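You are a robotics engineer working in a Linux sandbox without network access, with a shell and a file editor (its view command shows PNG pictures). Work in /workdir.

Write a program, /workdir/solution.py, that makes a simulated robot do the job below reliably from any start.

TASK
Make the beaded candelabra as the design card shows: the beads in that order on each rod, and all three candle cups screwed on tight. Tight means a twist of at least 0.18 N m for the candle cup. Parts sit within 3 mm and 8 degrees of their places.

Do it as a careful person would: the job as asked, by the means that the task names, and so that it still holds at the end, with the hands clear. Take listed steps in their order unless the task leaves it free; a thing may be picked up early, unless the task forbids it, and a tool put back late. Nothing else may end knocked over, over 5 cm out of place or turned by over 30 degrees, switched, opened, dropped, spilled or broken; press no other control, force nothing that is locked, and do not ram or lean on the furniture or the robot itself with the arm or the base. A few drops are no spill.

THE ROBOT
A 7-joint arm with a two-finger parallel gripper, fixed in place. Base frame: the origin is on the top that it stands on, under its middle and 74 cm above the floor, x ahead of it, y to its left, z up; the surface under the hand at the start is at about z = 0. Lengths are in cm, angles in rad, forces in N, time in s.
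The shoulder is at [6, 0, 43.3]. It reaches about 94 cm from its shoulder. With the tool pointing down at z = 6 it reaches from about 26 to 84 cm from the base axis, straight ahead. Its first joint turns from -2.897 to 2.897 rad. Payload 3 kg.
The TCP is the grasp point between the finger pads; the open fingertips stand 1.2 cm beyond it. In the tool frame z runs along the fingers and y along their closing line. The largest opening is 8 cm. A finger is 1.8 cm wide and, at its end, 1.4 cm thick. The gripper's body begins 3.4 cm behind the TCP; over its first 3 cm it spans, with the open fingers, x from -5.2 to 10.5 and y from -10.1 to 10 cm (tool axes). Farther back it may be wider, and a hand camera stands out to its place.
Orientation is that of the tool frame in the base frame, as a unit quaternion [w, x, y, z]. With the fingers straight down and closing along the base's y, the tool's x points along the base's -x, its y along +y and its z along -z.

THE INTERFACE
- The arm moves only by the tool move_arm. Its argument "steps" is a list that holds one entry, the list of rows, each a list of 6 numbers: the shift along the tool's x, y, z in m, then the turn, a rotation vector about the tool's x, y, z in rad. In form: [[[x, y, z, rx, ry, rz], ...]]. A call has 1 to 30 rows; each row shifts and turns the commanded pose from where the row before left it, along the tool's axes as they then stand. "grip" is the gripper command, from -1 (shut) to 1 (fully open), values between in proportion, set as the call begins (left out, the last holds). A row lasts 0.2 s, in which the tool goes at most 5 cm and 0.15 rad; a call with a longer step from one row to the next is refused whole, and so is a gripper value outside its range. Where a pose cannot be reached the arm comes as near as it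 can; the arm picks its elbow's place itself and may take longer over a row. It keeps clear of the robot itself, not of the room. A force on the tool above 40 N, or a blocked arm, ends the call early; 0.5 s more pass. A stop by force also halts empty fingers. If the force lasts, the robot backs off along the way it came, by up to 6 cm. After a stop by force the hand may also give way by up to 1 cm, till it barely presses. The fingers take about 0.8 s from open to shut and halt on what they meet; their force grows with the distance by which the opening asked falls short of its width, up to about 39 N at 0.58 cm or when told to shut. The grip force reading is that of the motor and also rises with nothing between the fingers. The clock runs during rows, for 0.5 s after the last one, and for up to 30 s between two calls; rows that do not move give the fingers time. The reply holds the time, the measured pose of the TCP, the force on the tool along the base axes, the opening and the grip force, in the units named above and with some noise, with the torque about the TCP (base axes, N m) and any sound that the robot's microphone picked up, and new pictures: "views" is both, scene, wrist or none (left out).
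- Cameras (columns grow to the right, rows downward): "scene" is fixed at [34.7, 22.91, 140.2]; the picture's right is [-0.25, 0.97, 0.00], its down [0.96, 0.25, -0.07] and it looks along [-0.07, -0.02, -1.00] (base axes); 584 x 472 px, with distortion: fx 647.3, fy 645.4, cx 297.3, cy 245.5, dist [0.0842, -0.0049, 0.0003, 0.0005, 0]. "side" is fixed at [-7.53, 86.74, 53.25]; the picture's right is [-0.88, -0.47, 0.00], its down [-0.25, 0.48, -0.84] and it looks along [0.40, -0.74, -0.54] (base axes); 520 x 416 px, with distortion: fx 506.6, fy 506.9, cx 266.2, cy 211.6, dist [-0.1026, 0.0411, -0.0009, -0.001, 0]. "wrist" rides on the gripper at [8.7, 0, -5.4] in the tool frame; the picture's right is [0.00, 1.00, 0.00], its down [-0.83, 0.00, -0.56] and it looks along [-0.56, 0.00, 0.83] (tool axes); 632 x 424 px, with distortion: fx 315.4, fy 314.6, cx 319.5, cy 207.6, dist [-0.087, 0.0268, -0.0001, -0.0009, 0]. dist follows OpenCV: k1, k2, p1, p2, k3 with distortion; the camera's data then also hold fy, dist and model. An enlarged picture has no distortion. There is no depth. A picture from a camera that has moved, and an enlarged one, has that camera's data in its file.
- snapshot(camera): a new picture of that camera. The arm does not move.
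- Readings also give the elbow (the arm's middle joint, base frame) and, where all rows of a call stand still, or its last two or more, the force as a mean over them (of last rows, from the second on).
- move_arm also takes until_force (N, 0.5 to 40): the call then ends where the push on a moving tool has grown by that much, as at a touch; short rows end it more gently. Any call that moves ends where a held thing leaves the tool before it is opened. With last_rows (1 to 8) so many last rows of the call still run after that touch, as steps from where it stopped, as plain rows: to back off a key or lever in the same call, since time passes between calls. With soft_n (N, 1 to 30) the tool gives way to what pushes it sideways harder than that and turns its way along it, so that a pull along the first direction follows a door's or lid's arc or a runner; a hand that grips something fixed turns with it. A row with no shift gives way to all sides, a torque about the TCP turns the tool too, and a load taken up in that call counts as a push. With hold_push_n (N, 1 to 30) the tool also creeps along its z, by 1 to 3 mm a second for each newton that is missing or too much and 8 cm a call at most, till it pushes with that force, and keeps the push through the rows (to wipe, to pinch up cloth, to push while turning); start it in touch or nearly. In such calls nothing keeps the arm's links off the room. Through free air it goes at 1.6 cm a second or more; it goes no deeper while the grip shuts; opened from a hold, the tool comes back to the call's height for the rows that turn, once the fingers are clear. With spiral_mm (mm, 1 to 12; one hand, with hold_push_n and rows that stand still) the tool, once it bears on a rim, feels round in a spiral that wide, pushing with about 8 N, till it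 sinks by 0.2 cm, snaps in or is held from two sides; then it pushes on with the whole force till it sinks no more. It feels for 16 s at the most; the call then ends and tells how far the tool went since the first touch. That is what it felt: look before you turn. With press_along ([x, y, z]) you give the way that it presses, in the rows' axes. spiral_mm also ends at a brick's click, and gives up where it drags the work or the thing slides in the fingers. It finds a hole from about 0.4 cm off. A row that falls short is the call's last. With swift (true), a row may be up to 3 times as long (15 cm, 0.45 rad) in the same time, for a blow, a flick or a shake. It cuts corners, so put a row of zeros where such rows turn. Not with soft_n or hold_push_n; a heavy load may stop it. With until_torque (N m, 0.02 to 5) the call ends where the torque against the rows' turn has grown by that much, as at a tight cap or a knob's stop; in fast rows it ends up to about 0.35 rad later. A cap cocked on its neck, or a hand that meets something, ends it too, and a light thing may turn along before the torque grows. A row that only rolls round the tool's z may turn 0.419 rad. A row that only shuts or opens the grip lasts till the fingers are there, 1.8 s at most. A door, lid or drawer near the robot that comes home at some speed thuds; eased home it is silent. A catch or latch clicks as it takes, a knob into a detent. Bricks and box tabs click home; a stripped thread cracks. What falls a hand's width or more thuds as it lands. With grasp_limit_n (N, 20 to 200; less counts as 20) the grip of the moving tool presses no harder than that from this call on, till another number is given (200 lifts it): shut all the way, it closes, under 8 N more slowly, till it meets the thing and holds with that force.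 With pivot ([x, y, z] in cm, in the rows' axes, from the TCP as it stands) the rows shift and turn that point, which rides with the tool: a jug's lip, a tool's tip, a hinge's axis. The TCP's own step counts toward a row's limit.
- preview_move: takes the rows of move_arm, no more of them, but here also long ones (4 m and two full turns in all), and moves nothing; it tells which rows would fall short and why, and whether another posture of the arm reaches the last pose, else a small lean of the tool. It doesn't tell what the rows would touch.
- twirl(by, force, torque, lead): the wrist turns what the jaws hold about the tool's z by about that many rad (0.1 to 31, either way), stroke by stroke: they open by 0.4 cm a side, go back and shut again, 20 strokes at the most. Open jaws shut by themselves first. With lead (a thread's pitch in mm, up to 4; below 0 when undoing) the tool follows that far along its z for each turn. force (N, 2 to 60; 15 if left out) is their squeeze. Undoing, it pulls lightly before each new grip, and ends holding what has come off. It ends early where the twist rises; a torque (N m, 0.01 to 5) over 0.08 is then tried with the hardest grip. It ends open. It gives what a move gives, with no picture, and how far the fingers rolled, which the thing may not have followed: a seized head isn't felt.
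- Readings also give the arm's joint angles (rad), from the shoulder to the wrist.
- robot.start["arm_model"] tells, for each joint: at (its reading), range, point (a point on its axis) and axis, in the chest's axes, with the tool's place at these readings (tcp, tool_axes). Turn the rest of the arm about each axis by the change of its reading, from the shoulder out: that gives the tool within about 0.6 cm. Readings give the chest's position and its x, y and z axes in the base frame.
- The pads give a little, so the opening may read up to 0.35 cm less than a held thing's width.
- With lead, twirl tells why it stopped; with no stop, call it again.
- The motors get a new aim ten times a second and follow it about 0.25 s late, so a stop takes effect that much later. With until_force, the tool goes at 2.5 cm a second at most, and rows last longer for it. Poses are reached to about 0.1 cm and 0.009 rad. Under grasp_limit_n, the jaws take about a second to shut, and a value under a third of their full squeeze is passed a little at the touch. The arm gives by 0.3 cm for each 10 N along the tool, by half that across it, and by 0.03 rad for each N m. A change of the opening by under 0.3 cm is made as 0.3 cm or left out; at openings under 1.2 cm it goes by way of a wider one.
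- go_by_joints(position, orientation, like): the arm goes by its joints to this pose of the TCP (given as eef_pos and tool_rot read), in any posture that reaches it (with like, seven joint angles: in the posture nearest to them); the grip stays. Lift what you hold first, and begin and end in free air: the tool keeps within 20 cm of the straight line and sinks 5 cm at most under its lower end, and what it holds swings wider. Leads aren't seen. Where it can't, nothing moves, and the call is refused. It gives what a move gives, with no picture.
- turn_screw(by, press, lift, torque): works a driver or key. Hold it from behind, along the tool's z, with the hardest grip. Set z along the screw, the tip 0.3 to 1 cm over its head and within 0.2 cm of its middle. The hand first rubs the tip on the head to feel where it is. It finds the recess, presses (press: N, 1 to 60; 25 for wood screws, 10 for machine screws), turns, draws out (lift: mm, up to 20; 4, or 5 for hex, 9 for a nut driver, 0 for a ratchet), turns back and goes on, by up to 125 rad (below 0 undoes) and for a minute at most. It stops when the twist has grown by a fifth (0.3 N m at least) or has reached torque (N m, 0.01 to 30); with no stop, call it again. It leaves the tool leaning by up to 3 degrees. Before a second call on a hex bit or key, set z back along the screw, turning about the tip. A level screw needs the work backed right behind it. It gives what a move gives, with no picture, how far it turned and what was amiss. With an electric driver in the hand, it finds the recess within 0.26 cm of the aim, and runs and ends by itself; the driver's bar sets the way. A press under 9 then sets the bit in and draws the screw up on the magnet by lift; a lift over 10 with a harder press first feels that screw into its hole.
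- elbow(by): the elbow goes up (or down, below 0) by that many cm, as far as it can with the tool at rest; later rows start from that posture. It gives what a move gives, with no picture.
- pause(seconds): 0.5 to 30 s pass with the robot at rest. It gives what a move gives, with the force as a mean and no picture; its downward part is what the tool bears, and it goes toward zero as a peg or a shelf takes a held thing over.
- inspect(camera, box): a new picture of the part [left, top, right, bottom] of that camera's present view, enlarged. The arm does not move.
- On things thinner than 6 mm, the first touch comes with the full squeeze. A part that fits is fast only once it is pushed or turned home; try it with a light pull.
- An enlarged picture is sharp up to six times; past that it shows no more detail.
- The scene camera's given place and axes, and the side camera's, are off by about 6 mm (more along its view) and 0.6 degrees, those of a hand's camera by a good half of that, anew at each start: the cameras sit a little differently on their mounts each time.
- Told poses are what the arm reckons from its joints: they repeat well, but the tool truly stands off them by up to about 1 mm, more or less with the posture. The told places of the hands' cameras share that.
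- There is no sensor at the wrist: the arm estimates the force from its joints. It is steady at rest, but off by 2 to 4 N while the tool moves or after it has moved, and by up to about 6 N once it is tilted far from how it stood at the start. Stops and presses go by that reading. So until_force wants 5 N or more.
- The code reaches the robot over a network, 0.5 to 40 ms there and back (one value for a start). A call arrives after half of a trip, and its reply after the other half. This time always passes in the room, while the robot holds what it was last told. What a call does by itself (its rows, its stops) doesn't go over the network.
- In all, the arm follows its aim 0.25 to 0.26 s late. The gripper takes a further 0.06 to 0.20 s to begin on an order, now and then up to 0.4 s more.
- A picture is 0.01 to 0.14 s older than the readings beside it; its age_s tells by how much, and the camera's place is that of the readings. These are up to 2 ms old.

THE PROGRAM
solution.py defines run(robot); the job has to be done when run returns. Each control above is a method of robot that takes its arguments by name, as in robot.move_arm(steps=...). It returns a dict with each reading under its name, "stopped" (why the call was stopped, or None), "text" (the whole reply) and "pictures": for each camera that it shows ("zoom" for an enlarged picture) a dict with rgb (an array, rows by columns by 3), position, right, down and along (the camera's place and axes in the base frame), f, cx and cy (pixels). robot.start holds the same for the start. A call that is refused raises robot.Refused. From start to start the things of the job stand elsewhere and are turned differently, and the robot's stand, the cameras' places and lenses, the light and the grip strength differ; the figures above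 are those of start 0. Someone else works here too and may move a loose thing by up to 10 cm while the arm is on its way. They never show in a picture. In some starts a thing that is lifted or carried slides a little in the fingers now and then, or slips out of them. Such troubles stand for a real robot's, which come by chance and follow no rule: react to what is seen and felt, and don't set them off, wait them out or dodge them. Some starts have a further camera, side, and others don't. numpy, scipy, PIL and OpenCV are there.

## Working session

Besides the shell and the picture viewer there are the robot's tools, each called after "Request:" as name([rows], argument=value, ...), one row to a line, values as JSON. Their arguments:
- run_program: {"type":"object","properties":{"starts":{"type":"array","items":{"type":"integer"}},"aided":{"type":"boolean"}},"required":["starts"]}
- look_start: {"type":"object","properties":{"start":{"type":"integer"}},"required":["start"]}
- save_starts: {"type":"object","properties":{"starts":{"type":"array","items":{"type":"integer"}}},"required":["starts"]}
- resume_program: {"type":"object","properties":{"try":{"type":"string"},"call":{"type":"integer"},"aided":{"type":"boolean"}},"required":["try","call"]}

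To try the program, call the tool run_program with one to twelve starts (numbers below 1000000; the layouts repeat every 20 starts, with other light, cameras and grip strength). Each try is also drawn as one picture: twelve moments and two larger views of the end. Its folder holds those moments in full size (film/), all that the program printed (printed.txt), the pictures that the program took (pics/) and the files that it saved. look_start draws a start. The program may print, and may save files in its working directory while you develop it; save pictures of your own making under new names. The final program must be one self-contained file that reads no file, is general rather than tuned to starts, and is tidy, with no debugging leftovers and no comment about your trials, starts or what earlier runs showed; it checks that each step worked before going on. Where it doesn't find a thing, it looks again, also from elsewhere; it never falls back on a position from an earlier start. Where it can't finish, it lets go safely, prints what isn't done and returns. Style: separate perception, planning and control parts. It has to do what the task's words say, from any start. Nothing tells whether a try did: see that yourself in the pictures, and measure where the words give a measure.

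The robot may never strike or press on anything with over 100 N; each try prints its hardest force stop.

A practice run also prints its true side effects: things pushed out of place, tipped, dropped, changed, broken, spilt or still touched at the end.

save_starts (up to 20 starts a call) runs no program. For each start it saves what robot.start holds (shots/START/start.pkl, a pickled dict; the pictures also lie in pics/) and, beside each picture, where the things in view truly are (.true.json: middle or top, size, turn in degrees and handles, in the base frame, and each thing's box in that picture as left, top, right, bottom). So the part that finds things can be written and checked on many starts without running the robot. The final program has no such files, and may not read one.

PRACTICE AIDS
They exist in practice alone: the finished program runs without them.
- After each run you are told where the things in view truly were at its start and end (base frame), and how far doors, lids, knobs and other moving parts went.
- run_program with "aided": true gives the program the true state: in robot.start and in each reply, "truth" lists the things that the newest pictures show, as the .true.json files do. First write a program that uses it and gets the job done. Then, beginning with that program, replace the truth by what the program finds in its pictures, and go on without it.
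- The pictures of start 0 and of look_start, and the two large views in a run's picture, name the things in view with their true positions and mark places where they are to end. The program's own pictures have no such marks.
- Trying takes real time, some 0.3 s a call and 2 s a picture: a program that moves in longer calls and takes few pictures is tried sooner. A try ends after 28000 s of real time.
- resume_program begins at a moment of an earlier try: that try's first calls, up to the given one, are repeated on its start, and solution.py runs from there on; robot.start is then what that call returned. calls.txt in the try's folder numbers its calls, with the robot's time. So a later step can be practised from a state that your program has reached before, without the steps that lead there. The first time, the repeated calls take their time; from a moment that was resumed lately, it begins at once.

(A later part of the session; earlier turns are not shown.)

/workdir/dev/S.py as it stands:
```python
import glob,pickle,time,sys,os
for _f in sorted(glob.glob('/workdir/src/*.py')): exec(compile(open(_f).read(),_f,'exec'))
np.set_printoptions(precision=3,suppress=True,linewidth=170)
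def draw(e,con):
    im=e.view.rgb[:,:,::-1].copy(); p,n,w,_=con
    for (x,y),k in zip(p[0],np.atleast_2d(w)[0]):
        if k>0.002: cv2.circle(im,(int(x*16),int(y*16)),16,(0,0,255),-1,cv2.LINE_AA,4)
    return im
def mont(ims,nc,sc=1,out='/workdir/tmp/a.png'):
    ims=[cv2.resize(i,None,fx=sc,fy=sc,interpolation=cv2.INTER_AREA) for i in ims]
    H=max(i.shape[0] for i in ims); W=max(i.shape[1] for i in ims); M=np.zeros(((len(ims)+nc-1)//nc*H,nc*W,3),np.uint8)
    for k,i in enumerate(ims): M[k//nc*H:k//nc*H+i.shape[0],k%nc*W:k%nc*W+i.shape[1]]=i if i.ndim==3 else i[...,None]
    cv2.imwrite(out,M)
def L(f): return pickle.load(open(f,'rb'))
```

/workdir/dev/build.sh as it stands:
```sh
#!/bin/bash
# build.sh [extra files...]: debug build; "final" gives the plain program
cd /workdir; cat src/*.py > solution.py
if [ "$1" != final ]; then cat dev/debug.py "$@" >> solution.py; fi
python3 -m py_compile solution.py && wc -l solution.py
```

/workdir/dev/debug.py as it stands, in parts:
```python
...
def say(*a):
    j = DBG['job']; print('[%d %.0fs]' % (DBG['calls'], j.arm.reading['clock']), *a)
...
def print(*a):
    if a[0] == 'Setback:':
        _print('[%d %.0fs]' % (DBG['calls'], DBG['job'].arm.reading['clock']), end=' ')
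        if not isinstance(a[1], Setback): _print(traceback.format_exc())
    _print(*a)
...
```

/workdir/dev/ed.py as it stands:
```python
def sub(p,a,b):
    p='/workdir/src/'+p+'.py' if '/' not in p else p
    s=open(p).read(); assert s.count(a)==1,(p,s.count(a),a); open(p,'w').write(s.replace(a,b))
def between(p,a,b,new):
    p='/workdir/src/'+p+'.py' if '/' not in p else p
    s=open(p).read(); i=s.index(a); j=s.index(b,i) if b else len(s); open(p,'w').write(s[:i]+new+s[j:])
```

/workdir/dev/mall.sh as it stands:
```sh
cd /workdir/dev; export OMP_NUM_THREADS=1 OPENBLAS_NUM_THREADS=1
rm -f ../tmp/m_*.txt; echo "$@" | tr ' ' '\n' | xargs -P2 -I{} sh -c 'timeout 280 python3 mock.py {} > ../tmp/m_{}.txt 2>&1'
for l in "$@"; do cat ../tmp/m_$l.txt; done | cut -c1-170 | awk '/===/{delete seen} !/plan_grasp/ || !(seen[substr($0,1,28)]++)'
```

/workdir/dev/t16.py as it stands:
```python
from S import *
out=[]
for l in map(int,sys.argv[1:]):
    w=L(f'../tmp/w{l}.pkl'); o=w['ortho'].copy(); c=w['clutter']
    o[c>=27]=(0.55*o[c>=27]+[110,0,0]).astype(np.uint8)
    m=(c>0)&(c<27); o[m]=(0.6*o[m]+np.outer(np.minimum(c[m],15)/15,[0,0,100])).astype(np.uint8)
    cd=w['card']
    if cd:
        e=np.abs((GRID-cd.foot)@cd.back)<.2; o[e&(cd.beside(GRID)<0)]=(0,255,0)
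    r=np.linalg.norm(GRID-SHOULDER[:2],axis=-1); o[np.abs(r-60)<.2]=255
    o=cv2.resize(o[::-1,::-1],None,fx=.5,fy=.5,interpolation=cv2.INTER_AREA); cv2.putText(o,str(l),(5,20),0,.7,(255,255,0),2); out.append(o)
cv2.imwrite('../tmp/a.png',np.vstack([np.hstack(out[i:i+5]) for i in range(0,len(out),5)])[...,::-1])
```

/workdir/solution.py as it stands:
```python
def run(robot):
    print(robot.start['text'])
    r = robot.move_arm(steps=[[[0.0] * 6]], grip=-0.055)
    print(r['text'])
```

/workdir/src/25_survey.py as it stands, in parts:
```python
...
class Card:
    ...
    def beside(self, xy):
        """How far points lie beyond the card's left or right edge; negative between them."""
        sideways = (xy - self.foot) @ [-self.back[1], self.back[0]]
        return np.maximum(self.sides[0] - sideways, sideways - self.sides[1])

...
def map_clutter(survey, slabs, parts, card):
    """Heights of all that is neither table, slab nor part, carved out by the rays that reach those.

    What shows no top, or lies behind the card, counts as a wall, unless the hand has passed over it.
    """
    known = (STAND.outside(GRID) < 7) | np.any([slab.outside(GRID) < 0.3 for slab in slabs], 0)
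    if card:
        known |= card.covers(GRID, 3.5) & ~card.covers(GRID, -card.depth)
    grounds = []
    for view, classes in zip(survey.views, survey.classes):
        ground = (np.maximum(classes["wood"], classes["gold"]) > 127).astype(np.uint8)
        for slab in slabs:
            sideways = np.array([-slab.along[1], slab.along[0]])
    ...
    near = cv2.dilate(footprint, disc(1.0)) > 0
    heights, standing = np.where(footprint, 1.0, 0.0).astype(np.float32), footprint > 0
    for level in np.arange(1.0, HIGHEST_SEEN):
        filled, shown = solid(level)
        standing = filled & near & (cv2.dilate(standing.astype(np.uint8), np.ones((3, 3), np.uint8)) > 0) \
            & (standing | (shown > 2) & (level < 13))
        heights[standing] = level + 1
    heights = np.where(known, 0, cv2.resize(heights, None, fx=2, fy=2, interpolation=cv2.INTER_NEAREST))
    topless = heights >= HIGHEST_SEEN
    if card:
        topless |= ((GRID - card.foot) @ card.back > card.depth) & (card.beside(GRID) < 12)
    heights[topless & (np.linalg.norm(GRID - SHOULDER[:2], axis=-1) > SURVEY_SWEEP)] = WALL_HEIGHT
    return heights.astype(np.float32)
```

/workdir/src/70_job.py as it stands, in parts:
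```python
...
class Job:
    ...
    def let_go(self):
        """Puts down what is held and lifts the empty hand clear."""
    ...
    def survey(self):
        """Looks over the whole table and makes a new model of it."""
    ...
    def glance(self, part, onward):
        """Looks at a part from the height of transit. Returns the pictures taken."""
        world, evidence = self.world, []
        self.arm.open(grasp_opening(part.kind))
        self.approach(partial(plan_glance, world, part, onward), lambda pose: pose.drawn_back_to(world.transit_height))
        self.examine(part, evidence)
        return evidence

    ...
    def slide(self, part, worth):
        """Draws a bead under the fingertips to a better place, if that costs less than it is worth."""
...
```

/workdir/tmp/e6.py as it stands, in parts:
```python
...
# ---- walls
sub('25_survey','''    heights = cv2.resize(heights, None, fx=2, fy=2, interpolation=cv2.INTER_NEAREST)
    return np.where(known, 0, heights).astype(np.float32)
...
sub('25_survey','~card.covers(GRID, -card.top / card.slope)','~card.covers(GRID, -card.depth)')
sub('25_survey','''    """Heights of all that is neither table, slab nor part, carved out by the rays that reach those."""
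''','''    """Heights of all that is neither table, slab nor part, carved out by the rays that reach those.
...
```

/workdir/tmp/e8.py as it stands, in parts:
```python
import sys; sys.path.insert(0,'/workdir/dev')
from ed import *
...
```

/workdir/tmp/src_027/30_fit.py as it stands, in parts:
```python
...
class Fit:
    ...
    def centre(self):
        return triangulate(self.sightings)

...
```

View /workdir/tmp/a.png

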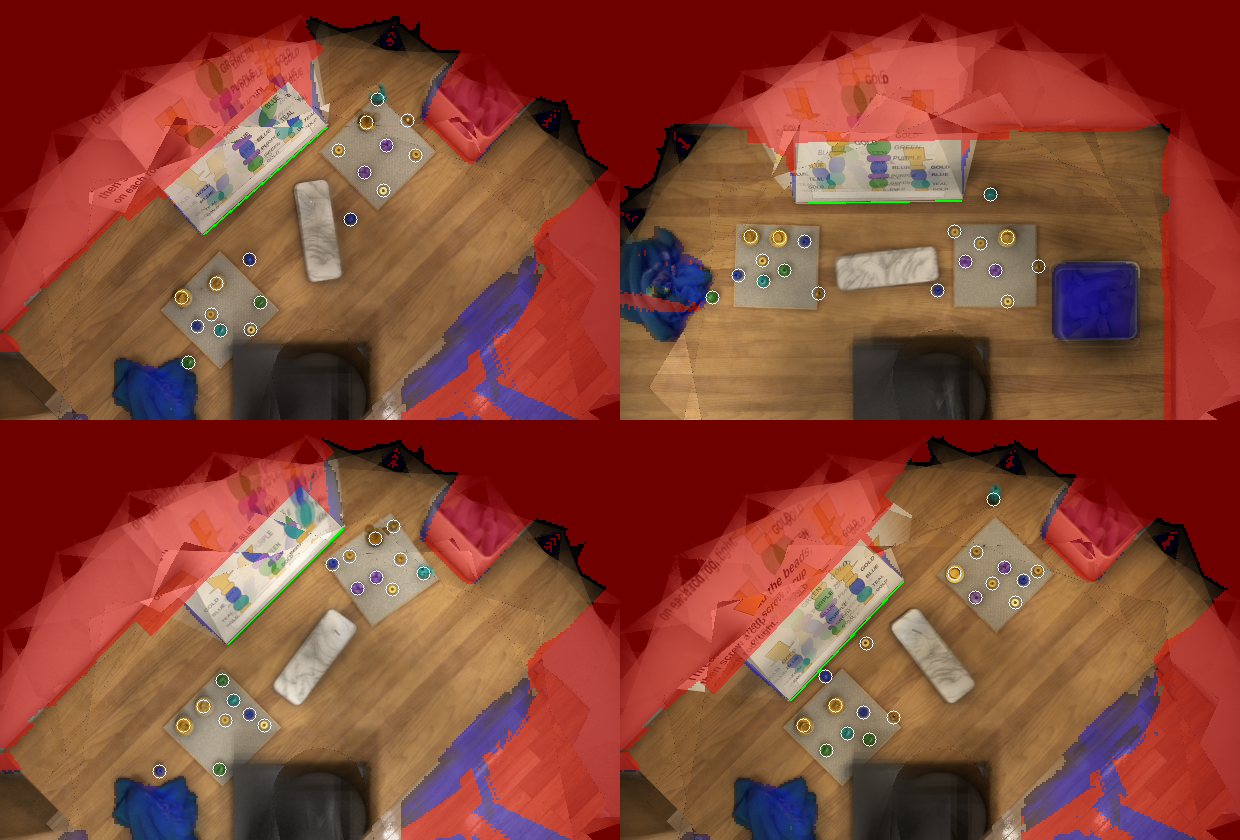

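```bash
cd /workdir/dev && cat > ../tmp/e9.py <<'EOF'
import sys; sys.path.insert(0,'/workdir/dev')
from ed import *
between('25_survey','    topless = heights >= HIGHEST_SEEN',None,'''    return np.where(find_walls(heights, card), WALL_HEIGHT, heights).astype(np.float32)


def find_walls(heights, card):
    """Broad stretches that show no top or lie behind the card, and that the hand has not passed over."""
    def grown(mask, reach):
        return cv2.distanceTransform((~mask).astype(np.uint8), cv2.DIST_L2, 5) * CELL <= reach

    topless = heights >= HIGHEST_SEEN
    if card:
        topless |= ((GRID - card.foot) @ card.back > card.depth) & (card.beside(GRID) < 12)
    cores = ~grown(~grown(np.pad(topless, 80, constant_values=True), 3), 17)
    return grown(cores, 14)[80:-80, 80:-80] & (np.linalg.norm(GRID - SHOULDER[:2], axis=-1) > SURVEY_SWEEP)


''')
sub('25_survey','''carved out by the rays that reach those.

    What shows no top, or lies behind the card, counts as a wall, unless the hand has passed over it.
    """''','''carved out by the rays that reach those."""''')
EOF
python3 ../tmp/e9.py && python3 worlds.py && sed -i 's/o\[c>=27\]=(0.55\*o\[c>=27\]+\[110,0,0\]).astype(np.uint8)/o[c>27]=(0.55*o[c>27]+[110,0,0]).astype(np.uint8); o[c==27]=(0.55*o[c==27]+[110,110,0]).astype(np.uint8)/' t16.py && python3 t16.py 0 1 2 3 4 5 6 7 8 9 10 11 12 13 14 15 16 17 18 19
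```

```text
(no output)
```

View /workdir/tmp/a.png

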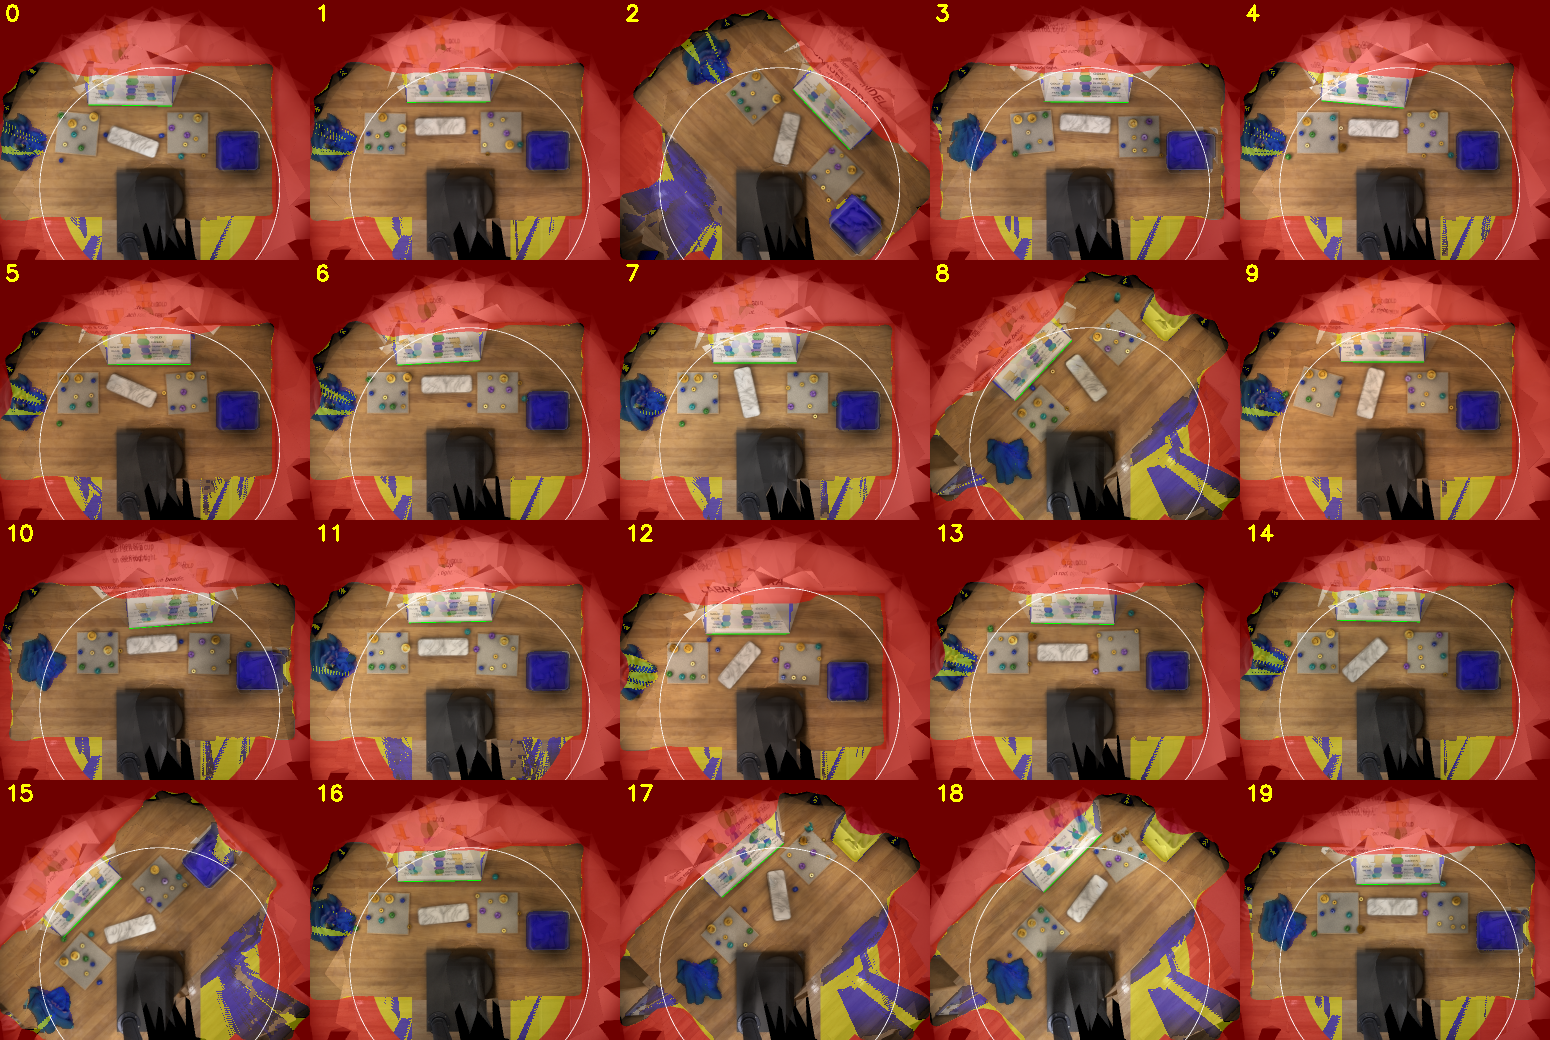

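```bash
cd /workdir && cat > tmp/x_slide.py <<'EOF'


def work(j):
    j.let_go(); j.survey(); b = j.world.base.centre
    near = lambda xy: min(j.world.parts, key=lambda p: np.linalg.norm(p.centre[:2] - xy))
    places = [(22.1, -35.9), (24.2, -3), (27.9, 30.1), (22.5, -22.7), (26.8, -3.4), (33.2, -24.8), (26.6, 30.1)]
    todo = [xy for xy in places if np.linalg.norm(near(xy).centre[:2] - xy) < 0.8 and near(xy).kind in ('gold', 'purple')]
    for xy in todo[:3]:
        try:
            p = near(xy); say('==== try', p)
            j.glance(p, np.zeros(9))
            if j.slide(p, 60):
                j.glance(p, np.zeros(9)); say('RESULT moved', p.centre[:2] - xy, p.axis)
        except Setback as e:
            print('Setback:', e); j.let_go()
Job.work = work
EOF
bash dev/build.sh tmp/x_slide.py; (bash dev/mall.sh 0 1 2 3 4 5 6 7 8 9 10 11 12 13 14 15 16 17 18 19 > tmp/ma.txt 2>&1 &) ; echo started
```

```text
2134 solution.py
started
```

Request:
run_program(starts=[3,13,14,16])

```text
start 3: the program ran to its end; ended at 128 s after 115 calls; force stops 0; side effects: none; picture: runs/031_start3/film.png
truly, at the start (base frame, cm): candelabra base middle [37.9, 2.2, 7.5], turned 86.0 degrees; spacer bead middle [33.6, 30.8, 1.3], turned -20.0 degrees; round bead middle [26.5, 30.6, 2.1], turned 135.0 degrees; barrel bead middle [29.0, 42.5, 1.3], turned -27.0 degrees; spacer bead middle [29.2, 24.8, 1.3], turned 69.0 degrees; spacer bead middle [24.7, -27.6, 1.3], turned 91.0 degrees; round bead middle [29.5, -33.6, 2.1], turned 152.0 degrees; barrel bead middle [27.0, -16.7, 2.1], turned 131.0 degrees; spacer bead middle [31.1, -22.2, 1.3], turned -149.0 degrees; spacer bead middle [22.1, -35.9, 0.9], turned 169.0 degrees; round bead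 middle [23.0, 37.2, 2.1], turned 100.0 degrees; disc bead middle [39.1, -29.8, 1.4], turned -118.0 degrees; barrel bead middle [28.1, 19.5, 2.1], turned -60.0 degrees; disc bead middle [31.2, -27.4, 1.4], turned -109.0 degrees; round bead middle [42.4, 22.1, 2.1], turned -88.0 degrees; spacer bead middle [24.6, -22.4, 1.3], turned -29.0 degrees
truly, at the end (base frame, cm): candelabra base middle [37.9, 2.2, 7.5], turned 86.0 degrees; spacer bead middle [33.6, 30.8, 1.3], turned -20.0 degrees; round bead middle [26.5, 30.6, 2.1], turned 135.0 degrees; barrel bead middle [29.0, 42.5, 1.3], turned -27.0 degrees; spacer bead middle [29.2, 24.8, 1.3], turned 69.0 degrees; spacer bead middle [24.6, -27.4, 1.3], turned 91.0 degrees; round bead middle [29.4, -33.5, 2.1], turned 151.0 degrees; barrel bead middle [26.9, -16.6, 2.1], turned 130.0 degrees; spacer bead middle [31.0, -22.1, 1.3], turned -149.0 degrees; spacer bead middle [20.3, -36.0, 0.5], turned 167.0 degrees; round bead middle [23.0, 37.2, 2.1], turned 100.0 degrees; disc bead middle [39.0, -29.8, 1.4], turned -118.0 degrees; barrel bead middle [28.1, 19.5, 2.1], turned -60.0 degrees; disc bead middle [31.1, -27.3, 1.4], turned -109.0 degrees; round bead middle [42.4, 22.1, 2.1], turned -88.0 degrees; spacer bead middle [24.6, -22.2, 1.3], turned -29.0 degrees
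[111 124s] d003 fit gold n1 c [ 16.9  -34.52   1.06] d [-0.02 -0.71  0.61] ax [ 0.19 -0.86  0.48] sc 0.06 0.4s
[111 124s] Setback: the gold part is not where it was
Not done: the first outer rod lacks the beads gold, teal, blue, gold; the cup of the first outer rod is not on; the middle rod lacks the beads gold, green, purple, blue, purple, green, gold; the cup of the middle rod is not on; the second outer rod lacks the beads gold, teal, blue, gold; the cup of the second outer rod is not on
                                                                                                                                                                                                                                                                                                                                                                                                                                                                                                                                                                                                                                                                                                                                                                                                                                                                                                                                                                                                                                                                                                                                                                                                                                                                                                                                                                                                                                                                                                                                                                                                                                                                                                                                                                                                                                                                                                                                                                                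                                                                                                END

start 13: the program ran to its end; ended at 173 s after 136 calls; force stops 0; side effects: none; picture: runs/031_start13/film.png
truly, at the start (base frame, cm): candelabra base middle [33.5, 13.5, 7.5], turned -90.0 degrees; spacer bead middle [40.4, 44.4, 1.3], turned 90.0 degrees; round bead middle [26.5, 43.6, 2.1], turned 130.0 degrees; barrel bead middle [33.0, 48.8, 2.1], turned 170.0 degrees; spacer bead middle [27.9, 30.1, 0.9], turned -69.0 degrees; spacer bead middle [40.5, -10.3, 1.3], turned -74.0 degrees; round bead middle [53.3, -20.7, 1.3], turned 14.0 degrees; barrel bead middle [25.5, -15.0, 2.1], turned 174.0 degrees; spacer bead middle [33.7, -12.0, 1.3], turned -148.0 degrees; spacer bead middle [44.4, -23.3, 1.3], turned 155.0 degrees; round bead middle [45.2, 49.5, 1.4], turned 50.0 degrees; disc bead middle [24.2, -3.0, 0.9], turned -1.0 degrees; barrel bead middle [33.8, 37.8, 2.1], turned 170.0 degrees; disc bead middle [33.9, -17.2, 1.4], turned -108.0 degrees; round bead middle [26.5, 38.4, 2.1], turned -70.0 degrees; spacer bead middle [42.2, -4.5, 1.3], turned 111.0 degrees
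truly, at the end (base frame, cm): candelabra base middle [33.5, 13.5, 7.5], turned -90.0 degrees; spacer bead middle [40.4, 44.4, 1.3], turned 90.0 degrees; round bead middle [26.5, 43.6, 2.1], turned 130.0 degrees; barrel bead middle [33.0, 48.8, 2.1], turned 170.0 degrees; spacer bead middle [27.8, 30.0, 0.8], turned -70.0 degrees; spacer bead middle [40.5, -10.3, 1.3], turned -74.0 degrees; round bead middle [53.3, -20.7, 1.3], turned 14.0 degrees; barrel bead middle [25.5, -15.0, 2.1], turned 174.0 degrees; spacer bead middle [33.7, -12.0, 1.3], turned -148.0 degrees; spacer bead middle [44.4, -23.3, 1.3], turned 155.0 degrees; round bead middle [45.2, 49.5, 1.4], turned 50.0 degrees; disc bead middle [25.1, -0.5, 0.6], turned -2.0 degrees; barrel bead middle [33.8, 37.8, 2.1], turned 170.0 degrees; disc bead middle [33.9, -17.2, 1.4], turned -108.0 degrees; round bead middle [26.5, 38.4, 2.1], turned -70.0 degrees; spacer bead middle [42.2, -4.5, 1.3], turned 111.0 degrees
1s
[132 169s] d005 fit gold n1 c [26.4  27.81  0.63] d [ 0.73 -0.25  0.18] ax [-0.39 -0.88  0.25] sc 0.01 0.4s
[132 169s] Setback: the gold part is not where it was
Not done: the first outer rod lacks the beads gold, teal, blue, gold; the cup of the first outer rod is not on; the middle rod lacks the beads gold, green, purple, blue, purple, green, gold; the cup of the middle rod is not on; the second outer rod lacks the beads gold, teal, blue, gold; the cup of the second outer rod is not on
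                                                                                                                                                                                                                                                                                                                                                                                                                                                                                                                                                                                                                                                                                                                                                                                                                                                                                                                                                                                                                                                                                                                                                                                                                                                                                                                                                                                                                                                                                                                                                                                                                                                                                                                                                                                                                                                                                                                                                                                                                                                                                END

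start 14: the program ran to its end; ended at 162 s after 136 calls; force stops 0; side effects: none; picture: runs/031_start14/film.png
truly, at the start (base frame, cm): candelabra base middle [29.7, 17.1, 7.5], turned -47.0 degrees; spacer bead middle [31.7, 39.8, 1.3], turned 115.0 degrees; round bead middle [26.5, 43.6, 2.1], turned 130.0 degrees; barrel bead middle [32.2, 49.5, 2.1], turned 4.0 degrees; spacer bead middle [26.5, 33.2, 1.3], turned -150.0 degrees; spacer bead middle [31.1, -10.4, 1.3], turned -40.0 degrees; round bead middle [31.7, -21.6, 2.1], turned 107.0 degrees; barrel bead middle [37.6, -17.1, 2.1], turned 133.0 degrees; spacer bead middle [36.1, -10.2, 1.3], turned 152.0 degrees; spacer bead middle [22.5, -22.7, 0.9], turned 122.0 degrees; round bead middle [37.9, 55.5, 1.3], turned -131.0 degrees; disc bead middle [26.8, -3.4, 1.2], turned 139.0 degrees; barrel bead middle [37.0, 34.2, 2.1], turned -47.0 degrees; disc bead middle [42.3, -19.8, 1.4], turned 1.0 degrees; round bead middle [26.5, 38.4, 2.1], turned -70.0 degrees; spacer bead middle [26.5, -11.4, 1.3], turned -30.0 degrees
truly, at the end (base frame, cm): candelabra base middle [29.7, 17.1, 7.5], turned -47.0 degrees; spacer bead middle [31.7, 39.8, 1.3], turned 115.0 degrees; round bead middle [26.5, 43.6, 2.1], turned 130.0 degrees; barrel bead middle [32.2, 49.5, 2.1], turned 4.0 degrees; spacer bead middle [26.5, 33.2, 1.3], turned -150.0 degrees; spacer bead middle [31.1, -10.4, 1.3], turned -40.0 degrees; round bead middle [31.7, -21.6, 2.1], turned 107.0 degrees; barrel bead middle [37.6, -17.1, 2.1], turned 133.0 degrees; spacer bead middle [36.1, -10.2, 1.3], turned 152.0 degrees; round bead middle [37.9, 55.5, 1.3], turned -131.0 degrees; disc bead middle [27.7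, -1.3, 0.6], turned 138.0 degrees; barrel bead middle [37.0, 34.2, 2.1], turned -47.0 degrees; disc bead middle [42.3, -19.8, 1.4], turned 1.0 degrees; round bead middle [26.5, 38.4, 2.1], turned -70.0 degrees; spacer bead middle [26.5, -11.4, 1.3], turned -30.0 degrees; candle cup middle [42.9, 34.5, 2.5], turned -86.0 degrees
] [0.5, -0.6, -0.6] 4.0 ['out of reach, approached as far as the arm can: row 2 (row 2: joint 5, 6 at its end (1 is at the shoulder); short by 1.3 cm and 0.0 rad)']
Not done: the first outer rod lacks the beads gold, teal, blue, gold; the cup of the first outer rod is not on; the middle rod lacks the beads gold, green, purple, blue, purple, green, gold; the cup of the middle rod is not on; the second outer rod lacks the beads gold, teal, blue, gold; the cup of the second outer rod is not on
                                                                                                                                                                                                                                                                                                                                                                                                                                                                                                                                                                                                                                                                                                                                                                                                                                                                                                                                                                                                                                                                                                                                                                                                                                                                                                                                                                                                                                                                                                                                                                                                                                     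                                                                                                                                                                                                                                                                                                                                                                                                                                           END

start 16: the program ran to its end; ended at 165 s after 140 calls; force stops 0; side effects: none; picture: runs/031_start16/film.png
truly, at the start (base frame, cm): candelabra base middle [32.6, 13.0, 7.5], turned -84.0 degrees; spacer bead middle [34.6, 44.0, 1.3], turned 174.0 degrees; round bead middle [29.6, 43.9, 2.1], turned 94.0 degrees; barrel bead middle [31.1, 50.2, 2.1], turned -156.0 degrees; spacer bead middle [26.6, 30.1, 0.9], turned 71.0 degrees; spacer bead middle [24.5, -17.1, 1.3], turned 19.0 degrees; round bead middle [51.4, -12.9, 1.5], turned 54.0 degrees; barrel bead middle [27.3, 0.3, 1.3], turned -45.0 degrees; spacer bead middle [39.1, -10.4, 1.3], turned 157.0 degrees; spacer bead middle [33.2, -24.8, 0.9], turned 141.0 degrees; round bead middle [25.6, 56.8, 1.5], turned -49.0 degrees; disc bead middle [34.4, -6.5, 1.4], turned 74.0 degrees; barrel bead middle [39.6, 33.5, 2.1], turned 12.0 degrees; disc bead middle [32.2, -14.0, 1.4], turned -54.0 degrees; round bead middle [32.3, 38.7, 2.1], turned -115.0 degrees; spacer bead middle [41.9, -4.0, 1.3], turned -105.0 degrees
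truly, at the end (base frame, cm): candelabra base middle [32.6, 13.0, 7.5], turned -84.0 degrees; spacer bead middle [34.6, 44.0, 1.3], turned 174.0 degrees; round bead middle [29.6, 43.9, 2.1], turned 94.0 degrees; barrel bead middle [31.1, 50.2, 2.1], turned -156.0 degrees; spacer bead middle [25.4, 28.5, 0.5], turned 73.0 degrees; spacer bead middle [24.5, -17.1, 1.3], turned 19.0 degrees; round bead middle [51.4, -12.9, 1.5], turned 54.0 degrees; barrel bead middle [27.3, 0.3, 1.3], turned -45.0 degrees; spacer bead middle [39.1, -10.4, 1.3], turned 157.0 degrees; spacer bead middle [37.1, -27.1, 0.5], turned 136.0 degrees; round bead middle [25.6, 56.8, 1.5], turned -49.0 degrees; disc bead middle [34.4, -6.5, 1.4], turned 74.0 degrees; barrel bead middle [39.6, 33.5, 2.1], turned 12.0 degrees; disc bead middle [32.2, -14.0, 1.4], turned -54.0 degrees; round bead middle [32.3, 38.7, 2.1], turned -115.0 degrees; spacer bead middle [41.9, -4.0, 1.3], turned -105.0 degrees
1] 0.0s
[138 163s] d005 fit gold n1 c [25.43 28.48  0.43] d [ 0.95  0.21 -0.02] ax [-0.01  0.05  1.  ] sc 2.22 0.4s
[138 163s] RESULT moved [-1.17 -1.61] [0. 0. 1.]
Not done: the first outer rod lacks the beads gold, teal, blue, gold; the cup of the first outer rod is not on; the middle rod lacks the beads gold, green, purple, blue, purple, green, gold; the cup of the middle rod is not on; the second outer rod lacks the beads gold, teal, blue, gold; the cup of the second outer rod is not on
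                                                                                                                                                                                                                                                                                                                                                                                                                                                                                                                                                                                                                                                                                                                                                                                                                                                                                                                                                                                                                                                                                                                                                                                                                                                                                                                                                                                                                                                                                                                                                                                                                                                                                                                                                                                                                                                                                                                                                                                                                                                                                END
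```

```bash
cd /workdir; ls; cut -c1-150 tmp/ma.txt | grep -vE 'plan_grasp \[|put down|plan_set_down' | head -120; wc -l src/*.py; pgrep -af python | head
```

```text
__pycache__
dev
pics
runs
shots
solution.py
src
start0
tmp
   86 src/00_head.py
  122 src/10_facts.py
   82 src/20_views.py
  269 src/25_survey.py
  193 src/30_fit.py
   94 src/40_arm_model.py
  110 src/45_world.py
  403 src/50_plans.py
  173 src/60_arm.py
  506 src/70_job.py
 2038 total
9795 xargs -P2 -I{} sh -c timeout 280 python3 mock.py {} > ../tmp/m_{}.txt 2>&1
9925 sh -c timeout 280 python3 mock.py 12 > ../tmp/m_12.txt 2>&1
9926 timeout 280 python3 mock.py 12
9928 sh -c timeout 280 python3 mock.py 13 > ../tmp/m_13.txt 2>&1
9929 timeout 280 python3 mock.py 13
```

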